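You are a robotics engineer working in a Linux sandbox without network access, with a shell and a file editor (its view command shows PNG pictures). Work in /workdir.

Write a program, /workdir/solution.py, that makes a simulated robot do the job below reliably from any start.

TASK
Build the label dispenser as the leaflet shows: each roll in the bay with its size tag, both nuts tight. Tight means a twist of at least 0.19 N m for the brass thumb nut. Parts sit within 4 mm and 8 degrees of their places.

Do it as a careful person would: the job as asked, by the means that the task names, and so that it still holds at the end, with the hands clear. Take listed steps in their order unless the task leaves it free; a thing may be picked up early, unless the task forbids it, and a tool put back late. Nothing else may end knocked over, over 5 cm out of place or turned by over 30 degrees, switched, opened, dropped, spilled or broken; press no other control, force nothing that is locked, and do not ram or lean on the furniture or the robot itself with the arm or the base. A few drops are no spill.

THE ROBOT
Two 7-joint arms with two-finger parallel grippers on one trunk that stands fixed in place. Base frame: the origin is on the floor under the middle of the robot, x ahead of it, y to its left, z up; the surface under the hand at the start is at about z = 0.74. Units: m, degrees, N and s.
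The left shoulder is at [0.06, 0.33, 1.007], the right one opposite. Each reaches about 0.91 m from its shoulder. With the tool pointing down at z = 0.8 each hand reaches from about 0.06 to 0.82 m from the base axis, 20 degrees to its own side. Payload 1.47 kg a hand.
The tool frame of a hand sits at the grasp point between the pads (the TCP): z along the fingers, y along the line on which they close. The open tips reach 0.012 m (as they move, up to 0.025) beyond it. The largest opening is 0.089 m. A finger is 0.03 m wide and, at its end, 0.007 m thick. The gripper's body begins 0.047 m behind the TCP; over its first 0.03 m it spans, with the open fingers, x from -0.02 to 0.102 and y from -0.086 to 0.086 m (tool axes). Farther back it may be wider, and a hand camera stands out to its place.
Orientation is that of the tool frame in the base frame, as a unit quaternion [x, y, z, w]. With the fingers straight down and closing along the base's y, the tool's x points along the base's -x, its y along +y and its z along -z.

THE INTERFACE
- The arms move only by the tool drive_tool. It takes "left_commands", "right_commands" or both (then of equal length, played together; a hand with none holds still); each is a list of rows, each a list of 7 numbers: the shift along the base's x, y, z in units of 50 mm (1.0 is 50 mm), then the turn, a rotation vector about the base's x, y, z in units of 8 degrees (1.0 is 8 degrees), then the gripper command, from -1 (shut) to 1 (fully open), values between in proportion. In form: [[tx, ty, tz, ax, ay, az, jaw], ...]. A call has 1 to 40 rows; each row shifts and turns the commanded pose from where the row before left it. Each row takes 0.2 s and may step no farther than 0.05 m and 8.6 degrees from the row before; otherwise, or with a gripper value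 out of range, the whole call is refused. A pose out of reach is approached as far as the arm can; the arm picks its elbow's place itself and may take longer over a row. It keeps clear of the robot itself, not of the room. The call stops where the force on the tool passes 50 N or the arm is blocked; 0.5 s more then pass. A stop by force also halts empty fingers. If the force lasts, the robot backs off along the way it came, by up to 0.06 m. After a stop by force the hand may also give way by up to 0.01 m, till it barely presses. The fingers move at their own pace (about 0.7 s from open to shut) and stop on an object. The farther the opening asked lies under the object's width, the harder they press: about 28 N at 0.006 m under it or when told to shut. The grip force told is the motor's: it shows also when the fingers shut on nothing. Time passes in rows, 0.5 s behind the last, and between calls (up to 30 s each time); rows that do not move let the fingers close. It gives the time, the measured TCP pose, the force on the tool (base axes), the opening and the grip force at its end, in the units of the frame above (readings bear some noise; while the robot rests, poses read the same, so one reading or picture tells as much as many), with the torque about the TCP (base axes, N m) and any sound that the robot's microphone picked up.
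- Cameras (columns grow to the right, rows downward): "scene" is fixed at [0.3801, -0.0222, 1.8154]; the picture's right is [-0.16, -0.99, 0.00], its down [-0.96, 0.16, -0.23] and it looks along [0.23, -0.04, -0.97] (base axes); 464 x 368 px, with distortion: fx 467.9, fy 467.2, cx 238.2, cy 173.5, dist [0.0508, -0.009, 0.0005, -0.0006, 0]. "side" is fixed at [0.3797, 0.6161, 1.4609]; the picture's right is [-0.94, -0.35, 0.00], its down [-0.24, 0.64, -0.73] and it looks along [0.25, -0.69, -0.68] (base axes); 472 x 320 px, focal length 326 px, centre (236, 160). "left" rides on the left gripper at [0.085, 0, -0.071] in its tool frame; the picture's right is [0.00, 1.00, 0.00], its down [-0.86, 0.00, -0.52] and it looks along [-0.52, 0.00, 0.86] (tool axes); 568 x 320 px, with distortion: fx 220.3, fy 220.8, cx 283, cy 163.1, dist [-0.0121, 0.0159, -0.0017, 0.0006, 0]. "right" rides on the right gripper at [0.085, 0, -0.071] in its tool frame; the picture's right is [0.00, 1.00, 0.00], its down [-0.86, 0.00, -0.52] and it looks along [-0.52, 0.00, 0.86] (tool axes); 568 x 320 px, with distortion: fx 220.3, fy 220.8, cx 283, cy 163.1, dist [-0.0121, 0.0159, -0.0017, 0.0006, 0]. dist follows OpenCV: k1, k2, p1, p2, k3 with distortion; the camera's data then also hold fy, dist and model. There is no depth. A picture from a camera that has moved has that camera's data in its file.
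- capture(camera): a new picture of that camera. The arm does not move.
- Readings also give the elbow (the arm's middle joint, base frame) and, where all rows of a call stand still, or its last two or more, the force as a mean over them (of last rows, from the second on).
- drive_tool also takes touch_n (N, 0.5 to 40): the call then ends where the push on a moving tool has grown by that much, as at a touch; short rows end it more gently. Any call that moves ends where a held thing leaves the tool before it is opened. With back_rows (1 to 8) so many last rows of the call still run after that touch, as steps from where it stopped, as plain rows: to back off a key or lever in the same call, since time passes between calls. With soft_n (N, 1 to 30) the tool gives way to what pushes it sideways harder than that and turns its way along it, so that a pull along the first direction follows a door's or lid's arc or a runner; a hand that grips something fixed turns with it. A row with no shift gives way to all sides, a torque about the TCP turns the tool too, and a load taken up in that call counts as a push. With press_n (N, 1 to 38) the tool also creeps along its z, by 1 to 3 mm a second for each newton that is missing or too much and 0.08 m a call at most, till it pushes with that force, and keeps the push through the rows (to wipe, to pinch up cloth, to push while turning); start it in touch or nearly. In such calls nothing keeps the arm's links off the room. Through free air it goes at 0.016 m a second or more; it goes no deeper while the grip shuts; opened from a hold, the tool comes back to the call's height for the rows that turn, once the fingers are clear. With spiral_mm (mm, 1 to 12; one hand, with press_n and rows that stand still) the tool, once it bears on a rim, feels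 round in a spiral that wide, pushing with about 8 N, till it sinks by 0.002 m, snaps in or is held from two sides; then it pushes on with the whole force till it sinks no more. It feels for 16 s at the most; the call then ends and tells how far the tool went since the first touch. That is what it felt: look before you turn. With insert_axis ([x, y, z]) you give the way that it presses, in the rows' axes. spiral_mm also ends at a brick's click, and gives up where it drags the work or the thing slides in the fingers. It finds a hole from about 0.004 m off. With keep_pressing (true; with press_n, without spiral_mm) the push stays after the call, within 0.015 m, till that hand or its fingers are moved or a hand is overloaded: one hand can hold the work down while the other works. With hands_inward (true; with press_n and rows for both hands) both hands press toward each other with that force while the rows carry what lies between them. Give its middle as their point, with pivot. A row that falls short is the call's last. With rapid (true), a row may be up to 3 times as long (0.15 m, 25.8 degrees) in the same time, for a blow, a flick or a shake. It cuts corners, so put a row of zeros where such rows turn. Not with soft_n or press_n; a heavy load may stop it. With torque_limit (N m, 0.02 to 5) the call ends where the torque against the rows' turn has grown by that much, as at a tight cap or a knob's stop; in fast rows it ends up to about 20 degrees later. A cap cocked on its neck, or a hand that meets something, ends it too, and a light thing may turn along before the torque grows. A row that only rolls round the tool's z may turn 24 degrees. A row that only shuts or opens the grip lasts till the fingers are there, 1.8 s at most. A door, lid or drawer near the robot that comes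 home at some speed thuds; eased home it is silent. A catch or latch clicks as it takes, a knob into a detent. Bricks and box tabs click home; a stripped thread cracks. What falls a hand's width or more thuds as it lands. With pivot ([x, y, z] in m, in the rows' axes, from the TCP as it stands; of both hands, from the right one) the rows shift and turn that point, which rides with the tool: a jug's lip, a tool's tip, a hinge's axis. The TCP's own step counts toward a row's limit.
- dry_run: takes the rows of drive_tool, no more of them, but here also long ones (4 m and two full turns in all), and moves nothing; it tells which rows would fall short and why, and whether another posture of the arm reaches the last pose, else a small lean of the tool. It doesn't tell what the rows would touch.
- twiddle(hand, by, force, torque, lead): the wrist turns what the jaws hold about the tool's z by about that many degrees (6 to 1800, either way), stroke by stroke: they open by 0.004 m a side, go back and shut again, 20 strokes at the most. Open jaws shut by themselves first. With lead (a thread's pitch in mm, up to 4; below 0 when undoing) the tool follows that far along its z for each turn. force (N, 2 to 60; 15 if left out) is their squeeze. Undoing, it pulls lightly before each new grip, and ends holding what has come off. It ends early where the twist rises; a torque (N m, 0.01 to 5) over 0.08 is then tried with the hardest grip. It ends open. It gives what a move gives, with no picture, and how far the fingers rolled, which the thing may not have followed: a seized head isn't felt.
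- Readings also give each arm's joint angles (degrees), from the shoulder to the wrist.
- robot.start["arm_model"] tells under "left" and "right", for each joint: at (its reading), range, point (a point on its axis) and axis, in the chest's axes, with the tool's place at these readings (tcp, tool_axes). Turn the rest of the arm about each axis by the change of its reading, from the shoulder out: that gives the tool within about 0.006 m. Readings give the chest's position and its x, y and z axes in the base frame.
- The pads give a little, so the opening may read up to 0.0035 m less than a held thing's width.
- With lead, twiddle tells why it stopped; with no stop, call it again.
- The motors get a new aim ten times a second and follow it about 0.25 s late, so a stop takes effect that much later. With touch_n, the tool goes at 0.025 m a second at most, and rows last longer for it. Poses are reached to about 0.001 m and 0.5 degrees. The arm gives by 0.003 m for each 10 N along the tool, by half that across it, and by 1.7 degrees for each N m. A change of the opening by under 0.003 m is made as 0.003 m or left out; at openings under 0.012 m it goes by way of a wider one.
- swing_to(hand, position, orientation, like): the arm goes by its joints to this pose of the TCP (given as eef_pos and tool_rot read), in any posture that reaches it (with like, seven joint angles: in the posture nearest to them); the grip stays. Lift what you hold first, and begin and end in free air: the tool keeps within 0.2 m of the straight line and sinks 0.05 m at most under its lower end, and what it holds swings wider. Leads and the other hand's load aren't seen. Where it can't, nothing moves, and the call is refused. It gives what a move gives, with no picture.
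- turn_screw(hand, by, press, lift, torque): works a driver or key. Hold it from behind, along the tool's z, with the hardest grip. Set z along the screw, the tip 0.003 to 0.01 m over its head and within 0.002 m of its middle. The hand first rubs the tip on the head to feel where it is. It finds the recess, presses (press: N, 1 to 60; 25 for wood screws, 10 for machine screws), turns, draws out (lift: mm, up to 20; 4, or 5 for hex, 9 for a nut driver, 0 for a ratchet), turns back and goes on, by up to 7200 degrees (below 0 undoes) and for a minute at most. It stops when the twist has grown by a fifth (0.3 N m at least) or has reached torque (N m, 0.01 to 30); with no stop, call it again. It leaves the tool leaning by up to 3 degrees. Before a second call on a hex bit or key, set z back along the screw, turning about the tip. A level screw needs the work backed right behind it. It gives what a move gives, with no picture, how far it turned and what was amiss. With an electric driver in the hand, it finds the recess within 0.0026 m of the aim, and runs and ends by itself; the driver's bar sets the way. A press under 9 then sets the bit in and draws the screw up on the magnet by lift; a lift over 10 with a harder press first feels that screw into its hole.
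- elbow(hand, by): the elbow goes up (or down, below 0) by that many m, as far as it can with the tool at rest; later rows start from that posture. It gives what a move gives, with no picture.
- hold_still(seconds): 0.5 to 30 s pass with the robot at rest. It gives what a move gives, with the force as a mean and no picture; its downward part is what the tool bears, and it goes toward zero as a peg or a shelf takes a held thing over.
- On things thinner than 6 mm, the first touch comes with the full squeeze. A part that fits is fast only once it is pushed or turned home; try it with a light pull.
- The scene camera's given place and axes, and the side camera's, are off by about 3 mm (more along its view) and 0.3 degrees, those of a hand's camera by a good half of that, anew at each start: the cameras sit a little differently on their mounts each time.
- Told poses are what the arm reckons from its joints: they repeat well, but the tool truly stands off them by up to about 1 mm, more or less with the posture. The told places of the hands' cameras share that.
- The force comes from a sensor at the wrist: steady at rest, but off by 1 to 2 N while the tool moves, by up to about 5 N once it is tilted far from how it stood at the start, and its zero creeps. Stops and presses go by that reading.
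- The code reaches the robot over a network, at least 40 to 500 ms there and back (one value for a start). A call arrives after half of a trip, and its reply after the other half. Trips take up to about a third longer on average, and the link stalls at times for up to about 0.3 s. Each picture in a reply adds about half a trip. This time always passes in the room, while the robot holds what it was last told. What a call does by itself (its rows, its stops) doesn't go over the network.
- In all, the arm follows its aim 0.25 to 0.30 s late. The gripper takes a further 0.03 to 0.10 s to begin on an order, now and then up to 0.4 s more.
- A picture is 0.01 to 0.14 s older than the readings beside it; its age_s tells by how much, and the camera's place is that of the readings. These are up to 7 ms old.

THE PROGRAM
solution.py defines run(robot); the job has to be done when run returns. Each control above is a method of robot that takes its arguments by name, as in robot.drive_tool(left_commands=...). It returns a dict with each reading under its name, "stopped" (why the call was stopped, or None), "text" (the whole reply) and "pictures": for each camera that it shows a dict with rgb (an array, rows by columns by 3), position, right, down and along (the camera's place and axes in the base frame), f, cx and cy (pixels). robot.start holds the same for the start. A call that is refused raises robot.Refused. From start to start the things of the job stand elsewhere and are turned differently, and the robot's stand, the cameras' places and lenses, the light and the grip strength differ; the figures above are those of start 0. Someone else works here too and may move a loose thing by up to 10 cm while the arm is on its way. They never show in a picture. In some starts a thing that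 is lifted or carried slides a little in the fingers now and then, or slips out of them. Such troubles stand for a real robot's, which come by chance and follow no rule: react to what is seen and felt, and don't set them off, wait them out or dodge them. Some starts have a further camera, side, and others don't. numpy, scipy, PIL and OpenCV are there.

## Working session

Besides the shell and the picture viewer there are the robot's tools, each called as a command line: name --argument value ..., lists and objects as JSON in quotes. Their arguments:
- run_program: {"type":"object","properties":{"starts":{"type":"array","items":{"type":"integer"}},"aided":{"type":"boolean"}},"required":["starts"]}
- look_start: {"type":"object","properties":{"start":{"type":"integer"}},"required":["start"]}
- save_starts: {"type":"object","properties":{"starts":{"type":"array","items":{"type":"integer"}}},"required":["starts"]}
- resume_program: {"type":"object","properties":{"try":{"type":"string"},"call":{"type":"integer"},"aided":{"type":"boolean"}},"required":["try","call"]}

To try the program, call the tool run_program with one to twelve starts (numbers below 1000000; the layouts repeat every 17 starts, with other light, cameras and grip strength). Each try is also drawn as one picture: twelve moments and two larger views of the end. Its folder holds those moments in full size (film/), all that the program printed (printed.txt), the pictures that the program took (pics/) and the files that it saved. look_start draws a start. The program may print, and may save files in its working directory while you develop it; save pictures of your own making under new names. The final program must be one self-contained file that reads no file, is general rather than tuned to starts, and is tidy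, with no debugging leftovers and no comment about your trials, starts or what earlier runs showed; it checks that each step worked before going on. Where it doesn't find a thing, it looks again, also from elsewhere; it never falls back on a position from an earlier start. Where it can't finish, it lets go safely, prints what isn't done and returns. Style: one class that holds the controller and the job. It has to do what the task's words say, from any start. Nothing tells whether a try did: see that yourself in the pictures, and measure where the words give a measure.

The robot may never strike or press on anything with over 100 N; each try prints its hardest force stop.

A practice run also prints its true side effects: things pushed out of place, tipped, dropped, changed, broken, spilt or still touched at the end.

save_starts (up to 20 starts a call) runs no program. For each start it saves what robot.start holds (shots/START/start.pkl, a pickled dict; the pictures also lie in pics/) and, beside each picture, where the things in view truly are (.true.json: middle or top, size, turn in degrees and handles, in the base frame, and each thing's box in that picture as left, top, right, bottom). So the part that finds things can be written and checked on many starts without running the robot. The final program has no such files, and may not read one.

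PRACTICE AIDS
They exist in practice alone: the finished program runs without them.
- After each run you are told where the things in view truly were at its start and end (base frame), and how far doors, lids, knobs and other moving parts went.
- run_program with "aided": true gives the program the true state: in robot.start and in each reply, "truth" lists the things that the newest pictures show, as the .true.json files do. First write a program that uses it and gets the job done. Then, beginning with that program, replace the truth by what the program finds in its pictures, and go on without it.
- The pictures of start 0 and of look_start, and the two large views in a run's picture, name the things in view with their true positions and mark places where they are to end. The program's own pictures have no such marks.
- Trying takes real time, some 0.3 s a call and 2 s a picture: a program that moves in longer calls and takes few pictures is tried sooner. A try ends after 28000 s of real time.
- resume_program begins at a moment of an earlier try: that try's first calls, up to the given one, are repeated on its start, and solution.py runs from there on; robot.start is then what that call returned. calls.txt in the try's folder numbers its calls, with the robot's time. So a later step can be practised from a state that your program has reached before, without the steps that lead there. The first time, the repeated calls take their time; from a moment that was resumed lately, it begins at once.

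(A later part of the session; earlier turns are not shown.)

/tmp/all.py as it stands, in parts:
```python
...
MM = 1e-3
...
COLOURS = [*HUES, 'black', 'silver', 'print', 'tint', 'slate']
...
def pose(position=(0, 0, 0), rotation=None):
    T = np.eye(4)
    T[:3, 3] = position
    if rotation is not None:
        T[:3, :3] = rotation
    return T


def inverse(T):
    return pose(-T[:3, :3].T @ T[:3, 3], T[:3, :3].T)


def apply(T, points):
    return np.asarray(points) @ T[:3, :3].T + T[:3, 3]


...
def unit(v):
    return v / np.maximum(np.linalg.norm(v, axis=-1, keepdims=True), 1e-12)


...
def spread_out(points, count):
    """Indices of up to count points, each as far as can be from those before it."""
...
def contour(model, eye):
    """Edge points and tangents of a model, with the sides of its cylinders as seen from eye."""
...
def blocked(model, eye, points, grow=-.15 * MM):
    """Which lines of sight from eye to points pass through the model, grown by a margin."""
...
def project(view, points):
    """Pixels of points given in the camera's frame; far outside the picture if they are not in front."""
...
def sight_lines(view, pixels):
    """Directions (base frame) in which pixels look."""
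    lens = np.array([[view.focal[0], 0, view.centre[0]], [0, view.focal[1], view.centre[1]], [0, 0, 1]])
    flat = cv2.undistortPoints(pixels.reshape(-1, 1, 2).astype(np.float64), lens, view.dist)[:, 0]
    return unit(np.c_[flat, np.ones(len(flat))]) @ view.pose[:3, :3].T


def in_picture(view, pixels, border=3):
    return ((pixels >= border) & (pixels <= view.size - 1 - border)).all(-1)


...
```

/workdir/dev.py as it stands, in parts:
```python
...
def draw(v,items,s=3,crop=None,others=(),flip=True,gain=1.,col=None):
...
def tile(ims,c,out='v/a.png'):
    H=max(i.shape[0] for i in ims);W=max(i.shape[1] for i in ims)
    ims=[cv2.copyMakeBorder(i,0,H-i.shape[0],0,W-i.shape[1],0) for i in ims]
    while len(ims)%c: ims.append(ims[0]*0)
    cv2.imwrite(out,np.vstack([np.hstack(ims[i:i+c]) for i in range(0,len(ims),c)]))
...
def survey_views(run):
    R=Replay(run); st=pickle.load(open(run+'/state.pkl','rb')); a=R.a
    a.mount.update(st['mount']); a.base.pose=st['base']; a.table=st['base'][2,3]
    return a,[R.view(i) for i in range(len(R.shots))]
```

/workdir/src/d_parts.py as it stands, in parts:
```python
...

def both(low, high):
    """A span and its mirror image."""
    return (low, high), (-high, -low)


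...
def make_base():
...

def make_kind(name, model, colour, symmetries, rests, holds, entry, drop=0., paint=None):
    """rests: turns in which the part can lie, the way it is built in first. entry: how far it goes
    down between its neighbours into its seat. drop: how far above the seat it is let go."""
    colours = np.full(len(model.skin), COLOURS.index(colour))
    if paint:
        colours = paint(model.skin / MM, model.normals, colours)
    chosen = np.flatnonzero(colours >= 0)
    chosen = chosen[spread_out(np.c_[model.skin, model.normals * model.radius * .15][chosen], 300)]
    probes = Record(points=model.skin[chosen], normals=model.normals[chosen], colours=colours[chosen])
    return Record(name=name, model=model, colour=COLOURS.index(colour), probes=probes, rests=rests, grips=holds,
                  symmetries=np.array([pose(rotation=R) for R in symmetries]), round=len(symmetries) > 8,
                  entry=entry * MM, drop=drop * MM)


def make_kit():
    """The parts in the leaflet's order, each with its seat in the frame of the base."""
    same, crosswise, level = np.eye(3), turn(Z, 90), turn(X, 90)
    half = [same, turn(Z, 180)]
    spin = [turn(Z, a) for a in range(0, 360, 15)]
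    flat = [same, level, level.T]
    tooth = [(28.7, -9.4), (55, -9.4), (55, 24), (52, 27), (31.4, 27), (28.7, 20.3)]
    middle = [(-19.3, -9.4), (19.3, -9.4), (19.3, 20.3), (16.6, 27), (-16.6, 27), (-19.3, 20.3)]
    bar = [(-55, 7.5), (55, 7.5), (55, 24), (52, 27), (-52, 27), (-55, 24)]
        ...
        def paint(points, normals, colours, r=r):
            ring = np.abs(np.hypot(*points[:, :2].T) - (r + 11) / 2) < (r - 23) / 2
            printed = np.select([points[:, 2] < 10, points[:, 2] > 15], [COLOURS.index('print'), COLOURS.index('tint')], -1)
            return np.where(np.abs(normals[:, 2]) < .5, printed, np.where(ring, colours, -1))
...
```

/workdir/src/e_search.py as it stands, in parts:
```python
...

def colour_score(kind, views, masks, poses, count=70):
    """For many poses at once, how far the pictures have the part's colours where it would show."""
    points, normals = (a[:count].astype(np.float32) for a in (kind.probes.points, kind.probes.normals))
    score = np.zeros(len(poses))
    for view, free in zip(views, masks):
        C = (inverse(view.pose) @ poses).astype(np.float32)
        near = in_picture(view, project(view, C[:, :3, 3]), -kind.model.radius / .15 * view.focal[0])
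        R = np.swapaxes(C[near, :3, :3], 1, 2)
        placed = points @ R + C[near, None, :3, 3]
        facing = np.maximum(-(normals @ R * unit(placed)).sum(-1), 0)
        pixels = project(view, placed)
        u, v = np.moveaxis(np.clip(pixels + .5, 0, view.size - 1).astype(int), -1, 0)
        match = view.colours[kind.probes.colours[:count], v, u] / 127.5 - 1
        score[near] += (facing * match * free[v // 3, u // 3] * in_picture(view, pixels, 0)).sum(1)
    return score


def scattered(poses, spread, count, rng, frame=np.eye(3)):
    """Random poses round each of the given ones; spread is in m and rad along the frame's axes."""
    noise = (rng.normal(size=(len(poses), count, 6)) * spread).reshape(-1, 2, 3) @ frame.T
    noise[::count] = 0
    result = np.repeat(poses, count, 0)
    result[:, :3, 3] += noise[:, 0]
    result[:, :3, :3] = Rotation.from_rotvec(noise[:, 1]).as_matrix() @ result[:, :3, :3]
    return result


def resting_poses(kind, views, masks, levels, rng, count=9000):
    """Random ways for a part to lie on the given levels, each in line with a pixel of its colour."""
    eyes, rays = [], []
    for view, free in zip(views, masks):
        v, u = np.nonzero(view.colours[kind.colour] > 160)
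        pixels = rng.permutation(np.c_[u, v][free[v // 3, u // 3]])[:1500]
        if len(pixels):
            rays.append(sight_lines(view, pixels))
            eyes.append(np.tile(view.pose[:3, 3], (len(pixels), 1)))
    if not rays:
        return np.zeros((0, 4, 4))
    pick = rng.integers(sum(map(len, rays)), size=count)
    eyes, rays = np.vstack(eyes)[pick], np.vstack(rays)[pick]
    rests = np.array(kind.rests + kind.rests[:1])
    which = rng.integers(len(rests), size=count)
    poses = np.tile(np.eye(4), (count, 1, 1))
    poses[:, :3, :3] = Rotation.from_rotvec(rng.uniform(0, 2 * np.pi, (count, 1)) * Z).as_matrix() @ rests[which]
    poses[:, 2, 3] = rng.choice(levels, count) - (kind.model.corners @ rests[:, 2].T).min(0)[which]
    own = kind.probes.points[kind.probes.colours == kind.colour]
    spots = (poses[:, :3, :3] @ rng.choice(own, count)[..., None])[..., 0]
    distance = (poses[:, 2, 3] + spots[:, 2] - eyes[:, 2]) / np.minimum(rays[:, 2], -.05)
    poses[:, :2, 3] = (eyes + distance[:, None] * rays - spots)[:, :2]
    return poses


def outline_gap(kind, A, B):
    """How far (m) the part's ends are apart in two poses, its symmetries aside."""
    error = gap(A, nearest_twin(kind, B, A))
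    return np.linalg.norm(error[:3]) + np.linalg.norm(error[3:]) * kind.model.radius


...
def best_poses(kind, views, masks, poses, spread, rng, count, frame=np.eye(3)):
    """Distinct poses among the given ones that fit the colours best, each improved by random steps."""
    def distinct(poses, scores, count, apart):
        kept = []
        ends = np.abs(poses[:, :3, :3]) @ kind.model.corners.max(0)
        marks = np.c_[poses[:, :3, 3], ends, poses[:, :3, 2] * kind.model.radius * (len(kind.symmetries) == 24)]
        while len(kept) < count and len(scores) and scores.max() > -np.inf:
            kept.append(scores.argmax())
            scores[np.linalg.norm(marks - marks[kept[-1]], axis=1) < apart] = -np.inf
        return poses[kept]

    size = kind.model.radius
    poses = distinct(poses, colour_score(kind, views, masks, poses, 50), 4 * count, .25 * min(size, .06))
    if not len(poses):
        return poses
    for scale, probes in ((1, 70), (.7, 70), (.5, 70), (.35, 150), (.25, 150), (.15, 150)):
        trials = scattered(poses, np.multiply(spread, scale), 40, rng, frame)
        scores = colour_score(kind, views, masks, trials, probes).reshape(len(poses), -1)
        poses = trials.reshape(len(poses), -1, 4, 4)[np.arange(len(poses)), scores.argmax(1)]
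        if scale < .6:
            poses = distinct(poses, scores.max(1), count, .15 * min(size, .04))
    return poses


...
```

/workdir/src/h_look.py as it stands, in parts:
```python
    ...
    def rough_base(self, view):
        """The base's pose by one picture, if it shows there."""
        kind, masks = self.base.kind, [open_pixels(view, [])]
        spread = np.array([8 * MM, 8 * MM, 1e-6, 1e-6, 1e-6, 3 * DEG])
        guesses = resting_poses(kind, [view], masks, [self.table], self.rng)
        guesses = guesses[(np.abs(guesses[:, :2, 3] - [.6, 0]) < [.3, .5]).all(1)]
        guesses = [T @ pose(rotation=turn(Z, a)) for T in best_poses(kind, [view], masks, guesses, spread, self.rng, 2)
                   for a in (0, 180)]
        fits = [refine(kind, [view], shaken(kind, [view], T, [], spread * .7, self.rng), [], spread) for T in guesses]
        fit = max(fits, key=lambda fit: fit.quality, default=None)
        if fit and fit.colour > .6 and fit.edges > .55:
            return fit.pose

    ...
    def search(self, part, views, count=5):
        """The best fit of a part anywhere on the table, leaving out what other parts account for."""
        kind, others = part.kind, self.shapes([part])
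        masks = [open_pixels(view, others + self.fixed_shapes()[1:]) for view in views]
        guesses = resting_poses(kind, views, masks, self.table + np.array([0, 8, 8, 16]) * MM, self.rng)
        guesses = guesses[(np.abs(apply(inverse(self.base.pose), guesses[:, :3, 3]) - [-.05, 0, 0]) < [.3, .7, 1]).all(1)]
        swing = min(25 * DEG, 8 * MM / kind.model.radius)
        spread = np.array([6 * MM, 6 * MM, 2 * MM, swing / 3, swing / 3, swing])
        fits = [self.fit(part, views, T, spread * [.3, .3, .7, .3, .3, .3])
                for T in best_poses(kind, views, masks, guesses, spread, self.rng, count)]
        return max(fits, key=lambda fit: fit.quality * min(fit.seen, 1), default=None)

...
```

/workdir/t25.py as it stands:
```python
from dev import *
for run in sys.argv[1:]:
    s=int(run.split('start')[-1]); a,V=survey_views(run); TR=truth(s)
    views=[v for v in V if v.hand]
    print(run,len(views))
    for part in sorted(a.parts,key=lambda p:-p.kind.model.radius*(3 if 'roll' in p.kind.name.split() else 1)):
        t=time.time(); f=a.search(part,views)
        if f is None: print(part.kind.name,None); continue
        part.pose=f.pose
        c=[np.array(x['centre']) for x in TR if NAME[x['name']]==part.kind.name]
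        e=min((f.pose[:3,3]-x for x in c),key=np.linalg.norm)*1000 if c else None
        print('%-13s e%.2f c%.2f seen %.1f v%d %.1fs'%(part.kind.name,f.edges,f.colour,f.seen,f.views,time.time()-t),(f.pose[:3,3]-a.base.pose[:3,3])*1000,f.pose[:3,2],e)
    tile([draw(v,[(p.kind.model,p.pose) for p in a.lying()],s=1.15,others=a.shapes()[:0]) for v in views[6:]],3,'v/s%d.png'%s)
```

View /workdir/v/s15.png

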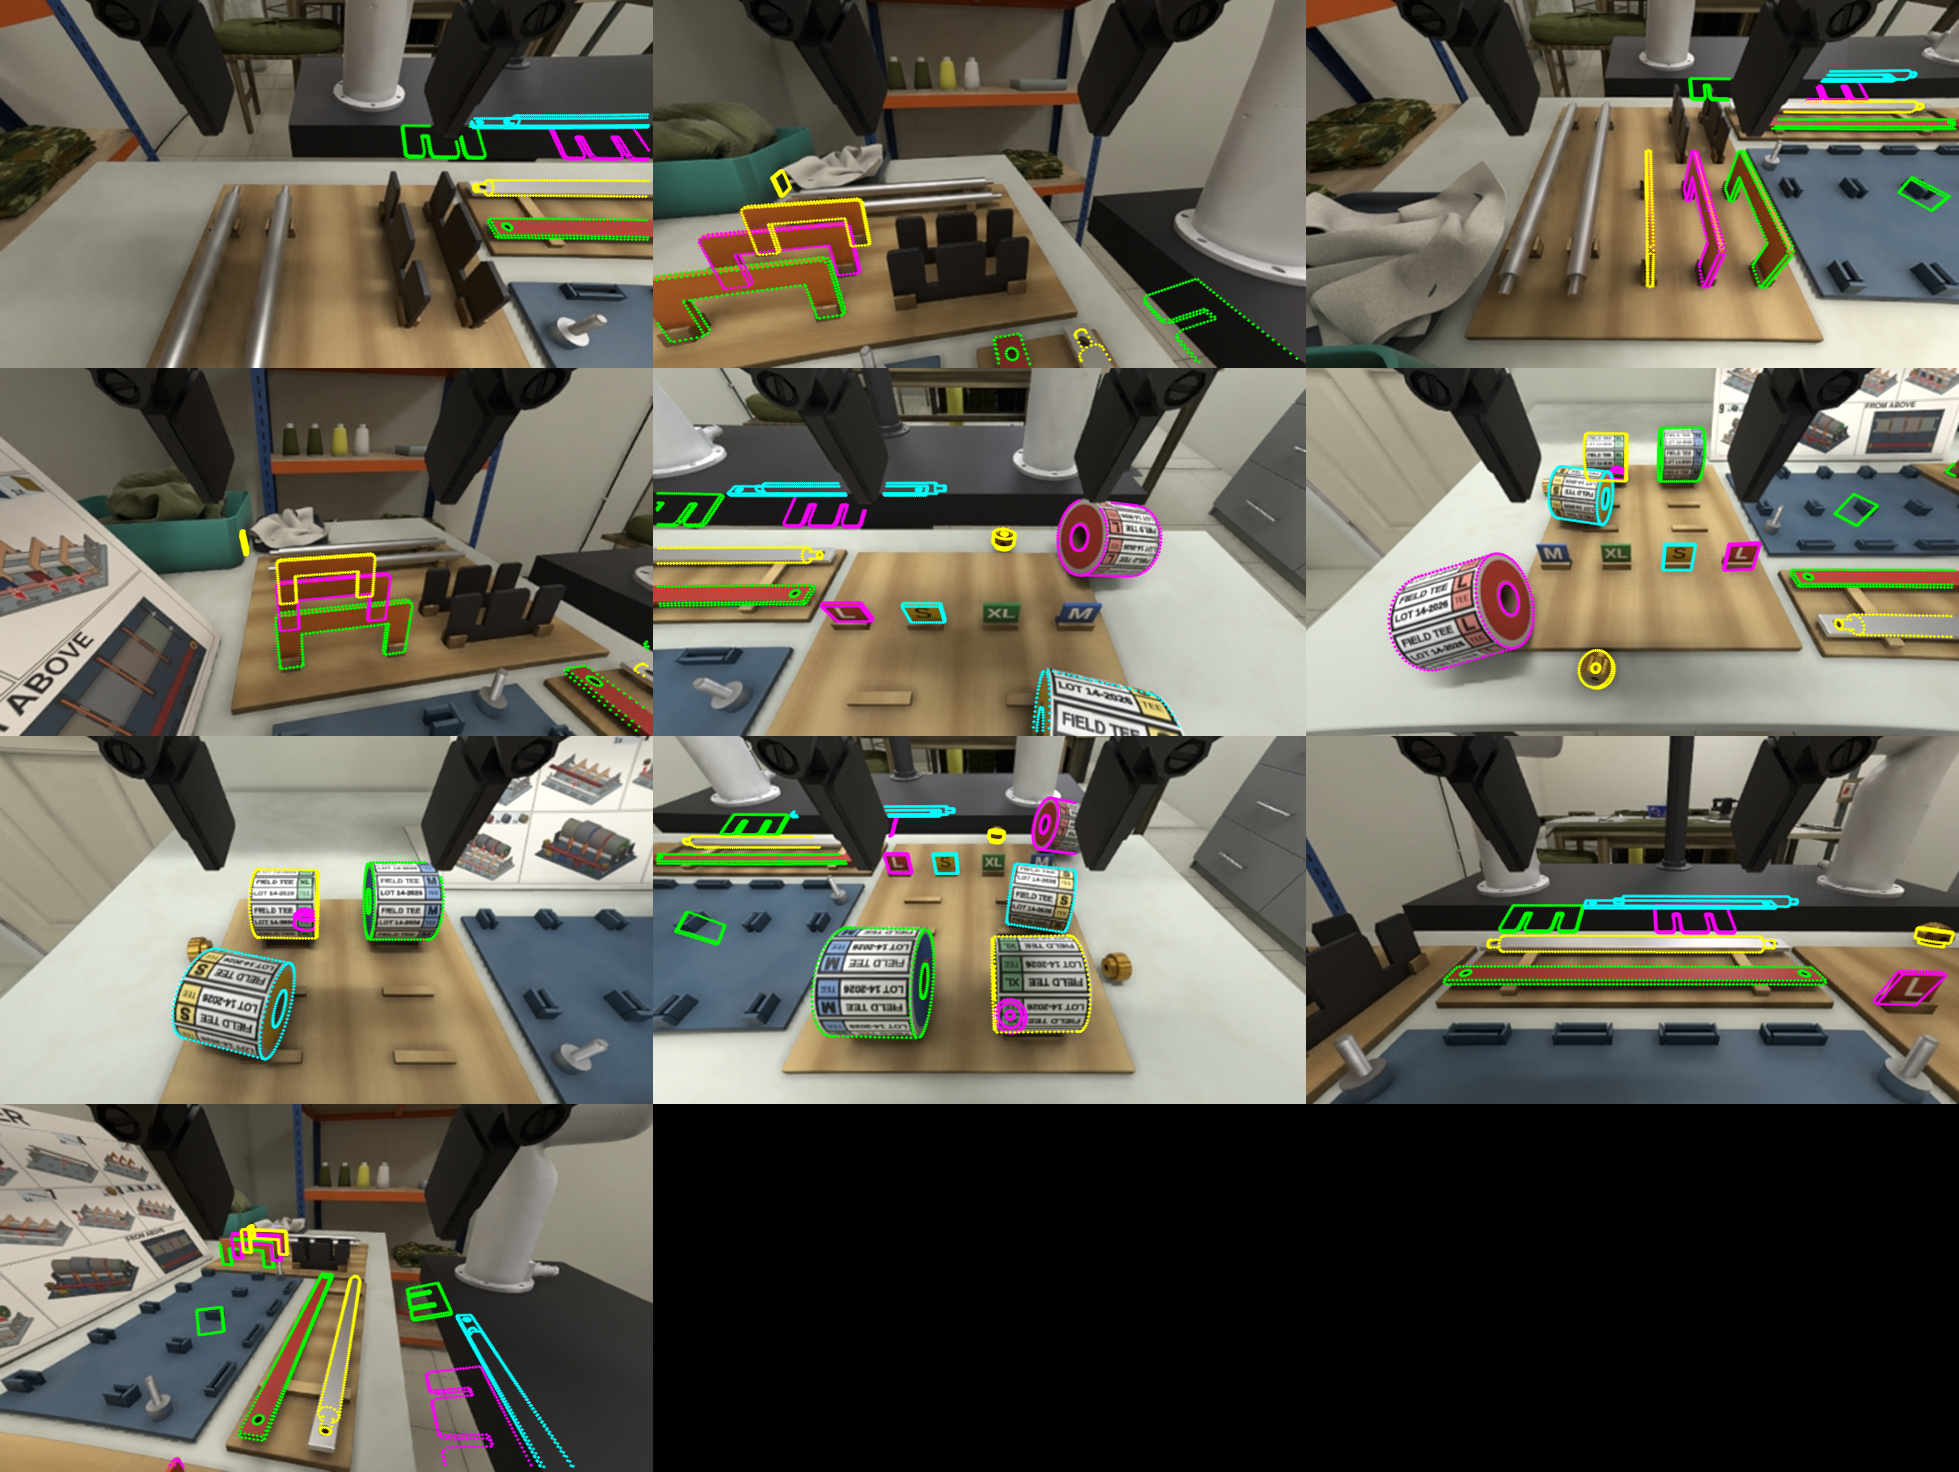

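```bash
cd /workdir && export OMP_NUM_THREADS=1 OPENBLAS_NUM_THREADS=1 && python - <<'E'
s=open('src/d_parts.py').read()
a=s.index('def make_kind'); b=s.index('def make_kit')
s=s[:a]+'''def make_aspects(model, colours, colour):
    """For each of DIRECTIONS, the part's area and probes that show from there.

    Two in three lie on the part and carry its colours; every third lies just outside its outline."""
    margin = min(2 * MM + .05 * model.radius, 6 * MM)
    points, wanted, areas = [], [], []
    for d in DIRECTIONS:
        flat = np.eye(3) - np.outer(d, d)
        facing = model.normals @ d
        on = np.flatnonzero((facing > .2) & (colours >= 0))
        on = on[::len(on) // 400 + 1]
        on = on[~blocked(model, d, model.skin[on])]
        on = np.resize(on[spread_out(model.skin[on] @ flat, 64)], (32, 2))
        edges, tangents = contour(model, d)
        side = margin * unit(np.cross(tangents, d))
        off = np.vstack([edges + side, edges - side])[::len(edges) // 200 * 2 + 1]
        off = off[~blocked(model, d, 2 * off - d, .5 * margin)]
        off = off[np.resize(spread_out(off @ flat, 32), (32, 1))]
        points.append(np.concatenate([model.skin[on], off], 1).reshape(-1, 3))
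        wanted.append(np.c_[colours[on], np.full(32, colour)].ravel())
        areas.append(np.maximum(facing, 0).sum() * (1.5 * model.step) ** 2)
    return Record(points=np.float32(points), colours=np.array(wanted), areas=np.array(areas))


def make_kind(name, model, colour, symmetries, rests, holds, entry, drop=0., paint=None):
    """rests: turns in which the part can lie, the way it is built in first. entry: how far it goes
    down between its neighbours into its seat. drop: how far above the seat it is let go."""
    colour = COLOURS.index(colour)
    colours = np.full(len(model.skin), colour)
    if paint:
        colours = paint(model.skin / MM, model.normals, colours)
    chosen = np.random.default_rng(0).permutation(np.flatnonzero(colours >= 0))[:300]
    probes = Record(points=model.skin[chosen], normals=model.normals[chosen], colours=colours[chosen])
    return Record(name=name, model=model, colour=colour, probes=probes, aspects=make_aspects(model, colours, colour),
                  rests=rests, grips=holds, symmetries=np.array([pose(rotation=R) for R in symmetries]),
                  round=len(symmetries) > 8, entry=entry * MM, drop=drop * MM)


'''+s[b:]
s=s.replace('''def both(low''','''DIRECTIONS = np.array([[np.sqrt(1 - z * z) * np.cos(2.4 * k), np.sqrt(1 - z * z) * np.sin(2.4 * k), z]
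                       for k, z in enumerate(np.linspace(-.99, .99, 100))])


def both(low''')
open('src/d_parts.py','w').write(s)
s=open('src/e_search.py').read()
a=s.index('def colour_score'); b=s.index('def scattered')
s=s[:a]+'''def colours_at(view, free, points, colours):
    """How well points (camera frame) match colours, and whether nothing known hides them."""
    pixels = project(view, points)
    u, v = np.moveaxis(np.clip(pixels + .5, 0, view.size - 1).astype(np.int32), -1, 0)
    return view.colours[colours, v, u] / np.float32(255), free[v // 3, u // 3] & in_picture(view, pixels, 0)


def colour_score(kind, views, masks, poses, count=96):
    """For many poses at once, how far the pictures have the part's colours within its outline and not round it."""
    aspects, score = kind.aspects, np.zeros(len(poses))
    gain, toll = np.resize(np.float32([1.5, 1.5, -3.6]), count), np.resize(np.float32([.22, .22, 0]), count)
    for view, free in zip(views, masks):
        C = (inverse(view.pose) @ poses).astype(np.float32)
        reach = kind.model.radius * view.focal[0] / np.maximum(C[:, 2, 3], .05)
        near = in_picture(view, project(view, C[:, :3, 3]), -reach[:, None])
        R, centres = C[near, :3, :3], C[near, None, :3, 3]
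        side = (-(centres @ R)[:, 0] @ DIRECTIONS.T).argmax(1)
        match, shown = colours_at(view, free, aspects.points[side, :count] @ np.swapaxes(R, 1, 2) + centres,
                                  aspects.colours[side, :count])
        size = np.minimum(aspects.areas[side] * view.focal[0] ** 2 / (centres[:, 0] ** 2).sum(1) / 300, 1)
        score[near] += size * ((match * gain - toll) * shown).mean(1)
    return score


'''+s[b:]
a=s.index('def resting_poses'); b=s.index('def outline_gap')
s=s[:a]+'''def resting_poses(kind, views, masks, levels, area, rng, count=40000):
    """Random ways for a part to lie on given levels in an area (middle, half sizes), where the pictures have its colour."""
    eyes, rays = np.zeros((2, 0, 3))
    for view, free in zip(views, masks):
        v, u = np.nonzero(view.colours[kind.colour] > 150)
        pixels = rng.permutation(np.c_[u, v][free[v // 3, u // 3]])[:6000]
        if len(pixels):
            rays = np.vstack([rays, sight_lines(view, pixels)])
            eyes = np.vstack([eyes, np.tile(view.pose[:3, 3], (len(pixels), 1))])

    def reaching(heights):
        return eyes + rays * ((heights - eyes[:, 2]) / np.minimum(rays[:, 2], -1e-3))[:, None]

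    inside = np.flatnonzero((np.abs(reaching(max(levels))[:, :2] - area[0][:2]) < np.add(area[1], .03)).all(1))
    if not len(inside):
        return np.zeros((0, 4, 4))
    pick = rng.choice(inside, count)
    eyes, rays = eyes[pick], rays[pick]
    rests = np.array(kind.rests + kind.rests[:1])
    which = rng.integers(len(rests), size=count)
    poses = np.tile(np.eye(4), (count, 1, 1))
    poses[:, :3, :3] = Rotation.from_rotvec(rng.uniform(0, 2 * np.pi, (count, 1)) * Z).as_matrix() @ rests[which]
    poses[:, 2, 3] = rng.choice(levels, count) - (kind.model.corners @ rests[:, 2].T).min(0)[which]
    own = kind.probes.points[kind.probes.colours == kind.colour]
    offsets = (poses[:, :3, :3] @ rng.choice(own, count)[..., None])[..., 0]
    spots = reaching(poses[:, 2, 3] + offsets[:, 2])
    poses[:, :2, 3] = (spots - offsets)[:, :2]
    agreed, asked = np.zeros((2, count))
    for view, free in zip(views, masks):
        match, shown = colours_at(view, free, apply(inverse(view.pose), spots), kind.colour)
        agreed, asked = agreed + match * shown, asked + shown
    chance = (agreed / (asked + 1)) ** 2 * (np.abs(poses[:, :2, 3] - area[0][:2]) < area[1]).all(1)
    best = np.argsort(-chance / rng.random(count))[:count // 5]
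    return poses[best[chance[best] > 0]]


'''+s[b:]
s=s.replace("colour_score(kind, views, masks, poses, 50)","colour_score(kind, views, masks, poses, 36)")
s=s.replace("((1, 70), (.7, 70), (.5, 70), (.35, 150), (.25, 150), (.15, 150))","((1.5, 48), (1, 48), (.7, 48), (.5, 96), (.35, 96), (.25, 96), (.15, 96))")
open('src/e_search.py','w').write(s)
s=open('src/h_look.py').read()
s=s.replace('''        guesses = resting_poses(kind, [view], masks, [self.table], self.rng)
        guesses = guesses[(np.abs(guesses[:, :2, 3] - [.6, 0]) < [.3, .5]).all(1)]
''','''        guesses = resting_poses(kind, [view], masks, [self.table], ((.6, 0), (.3, .5)), self.rng)
''')
s=s.replace('''        guesses = resting_poses(kind, views, masks, self.table + np.array([0, 8, 8, 16]) * MM, self.rng)
        guesses = guesses[(np.abs(apply(inverse(self.base.pose), guesses[:, :3, 3]) - [-.05, 0, 0]) < [.3, .7, 1]).all(1)]
''','''        area = (apply(self.base.pose, -.04 * X), (.24, .62))
        guesses = resting_poses(kind, views, masks, self.table + np.array([0, 8, 8, 16]) * MM, area, self.rng)
''')
open('src/h_look.py','w').write(s)
E
python -c "
from dev import *
t=time.time(); make_kit(); print(time.time()-t); t=time.time(); make_base(); print(time.time()-t)"; python t25.py runs/013_start15 runs/013_start4
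```

```text
1.89127516746521
0.5427505970001221
runs/013_start15 16
silver strip  e0.73 c0.80 seen 6.0 v13 3.0s [-189.87    0.09   18.02] [ 0.03 -0.    1.  ] None
red strip     e0.72 c0.93 seen 6.0 v13 3.6s [-139.77   -0.04   18.2 ] [0.01 0.   1.  ] None
M roll        e0.71 c0.73 seen 4.9 v8 2.5s [ 74.89 240.28  45.92] [-0.01 -1.    0.02] [ 0.28  0.28 -0.22]
roller        e0.42 c0.42 seen 25.1 v15 3.2s [-103.73   -8.24    6.3 ] [ 0. -1. -0.] [-63.35 336.76 -17.85]
roller        e0.51 c0.48 seen 24.7 v12 3.3s [-247.36  -26.05   -4.73] [0.01 1.   0.01] [-206.98  318.96  -28.88]
L roll        e0.72 c0.88 seen 2.8 v5 1.6s [-190.35  432.69   42.1 ] [ 0.17 -0.96  0.23] [ 0.03 -0.31 -0.05]
XL roll       e0.75 c0.81 seen 2.6 v6 2.2s [ 74.44 350.81  41.9 ] [ 0.04 -1.   -0.01] [-0.17  0.81 -0.25]
S roll        e0.45 c0.34 seen 3.1 v5 1.9s [-26.91 367.14  39.57] [-0.23 -0.95 -0.2 ] [ 0.47 -4.86 -0.58]
cheek         e0.19 c0.74 seen 5.7 v10 3.0s [-248.14  -39.08   30.29] [ 0.13 -0.02  0.99] [-132.76  160.92   -4.85]
cheek         e0.23 c0.76 seen 4.7 v9 3.2s [-273.68   62.86   11.93] [-0.95 -0.1   0.3 ] [-158.3   262.86  -23.22]
divider       e0.72 c0.89 seen 6.2 v10 2.7s [  35.39 -200.05   35.64] [-0.  0.  1.] [ 0.77 -0.05  0.49]
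divider       e0.71 c0.92 seen 3.9 v9 2.2s [  35.33 -245.15   35.4 ] [-0. -0.  1.] [ 0.71 -0.15  0.25]
divider       e0.77 c0.90 seen 2.9 v7 2.2s [  35.28 -289.56   35.56] [-0.   -0.04  1.  ] [0.66 0.45 0.41]
S tag         e0.73 c0.54 seen 4.5 v6 2.3s [-117.67  263.74   24.42] [ 0.14 -0.01  0.99] [-2.29  0.74  0.28]
M tag         e0.45 c0.51 seen 3.3 v10 3.1s [ 79.33 140.18   7.29] [-0.01  0.95 -0.3 ] [ 194.71 -250.81  -16.86]
L tag         e0.66 c0.61 seen 5.6 v9 2.4s [-117.75  199.59   24.55] [0.15 0.04 0.99] [-2.36  0.6   0.4 ]
XL tag        e0.74 c0.44 seen 4.2 v6 2.2s [-118.12  327.65   24.85] [ 0.15 -0.01  0.99] [-2.74  0.65  0.7 ]
nut           e0.70 c0.43 seen 5.1 v7 2.6s [-221.98  337.14   12.86] [-0.99  0.15  0.01] None
nut           e0.78 c0.32 seen 2.2 v4 2.4s [ 40.33 435.41  12.93] [-0.06  1.    0.02] None
runs/013_start4 16
silver strip  e0.66 c0.68 seen 8.4 v14 4.3s [-188.67    9.59   18.22] [0.01 0.   1.  ] None
red strip     e0.72 c0.92 seen 8.1 v14 4.3s [-138.81   -0.02   18.54] [-0.01 -0.    1.  ] None
M roll        e0.62 c0.70 seen 5.9 v10 3.0s [ 74.23 239.62  45.79] [-0.02 -1.    0.02] [-0.63  0.05  0.38]
roller        e0.51 c0.41 seen 33.0 v16 3.6s [-103.24   21.5     7.98] [ 0.   -1.    0.01] [-42.1  369.93 -15.43]
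roller        e0.13 c0.45 seen 16.1 v13 3.6s [100.15 -26.92  -4.08] [ 0.01 -1.    0.04] [161.29 321.52 -27.49]
L roll        e0.63 c0.81 seen 7.0 v12 2.1s [-30.42 239.95  43.8 ] [ 0.01 -1.    0.01] [-0.29  0.38  0.39]
XL roll       e0.31 c0.20 seen 6.1 v11 2.7s [-191.67 -195.47   32.7 ] [ 0.14 -0.12 -0.98] [-267.53 -526.04   -8.71]
S roll        e0.27 c0.33 seen 4.4 v13 2.9s [-166.86  201.23   37.14] [ 0.48  0.   -0.88] [-136.72 -148.34   -2.27]
cheek         e0.61 c0.58 seen 6.1 v10 2.9s [-135.24 -246.74   34.26] [-0.01 -0.08  1.  ] [ 1.89  1.69 -0.15]
cheek         e0.41 c0.48 seen 3.0 v10 3.2s [-154.57 -221.9     7.24] [-0.04  1.    0.03] [-17.44 -18.47 -27.17]
divider       e0.66 c0.93 seen 5.1 v11 2.5s [  14.47 -289.6    34.39] [ 0.01 -0.01  1.  ] [ 1.61  2.83 -0.01]
divider       e0.62 c0.84 seen 7.5 v13 3.1s [  13.43 -200.77   35.85] [-0.01 -0.03  1.  ] [0.57 1.66 1.44]
divider       e0.64 c0.90 seen 4.3 v11 2.8s [  14.35 -245.49   35.83] [0.01 0.01 1.  ] [1.49 1.94 1.42]
S tag         e0.69 c0.47 seen 6.3 v9 2.5s [-116.77  262.09   24.22] [0.12 0.01 0.99] [-1.63 -0.48  0.81]
M tag         e0.38 c0.57 seen 3.3 v13 2.4s [-79.13 137.1    7.92] [ 0.08 -0.99  0.12] [  36.01 -253.47  -15.49]
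L tag         e0.61 c0.53 seen 7.3 v12 2.2s [-116.3   198.2    24.76] [0.11 0.08 0.99] [-1.16 -0.37  1.35]
XL tag        e0.48 c0.79 seen 2.9 v5 2.5s [ 89.42 355.8   19.46] [0.37 0.43 0.83] [204.56  29.23  -3.95]
nut           e0.76 c0.35 seen 4.2 v7 2.6s [-204.84  383.82   15.88] [-0.01 -0.07  1.  ] None
nut           e0.42 c0.20 seen 2.1 v5 2.2s [-168.16 -629.69    1.86] [-0.43 -0.    0.9 ] None
```

```bash
cd /workdir && export OMP_NUM_THREADS=1 OPENBLAS_NUM_THREADS=1 && cat > t26.py <<'E'
from dev import *
PAL={'wood':(60,40,20),'brass':(255,0,255),'orange':(255,128,0),'red':(255,0,0),'yellow':(255,255,0),'green':(0,255,0),'blue':(0,0,255),'black':(0,255,255),'silver':(255,255,255),'print':(90,90,90),'tint':(0,0,0),'slate':(0,0,70)}
def classes(v):
    im=np.zeros(v.rgb.shape)
    for k,c in enumerate(COLOURS): im=np.maximum(im,v.colours[k][...,None]/255*np.array(PAL[c]))
    im=im.astype(np.uint8)[:,:,::-1]
    return np.ascontiguousarray(im[::-1,::-1] if v.hand else im)
if __name__=='__main__':
    a,V=survey_views(sys.argv[1]); ims=[]
    for i in sys.argv[2:]:
        v=V[int(i)]; ims+= [draw(v,[],s=1),classes(v)]
    tile(ims,4 if len(ims)>6 else 2)
E
python t26.py runs/013_start15 7 8 9 11 12 14; cp v/a.png v/b.png;  python t26.py runs/013_start4 7 8 9 11 12 14
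```

```text
(no output)
```

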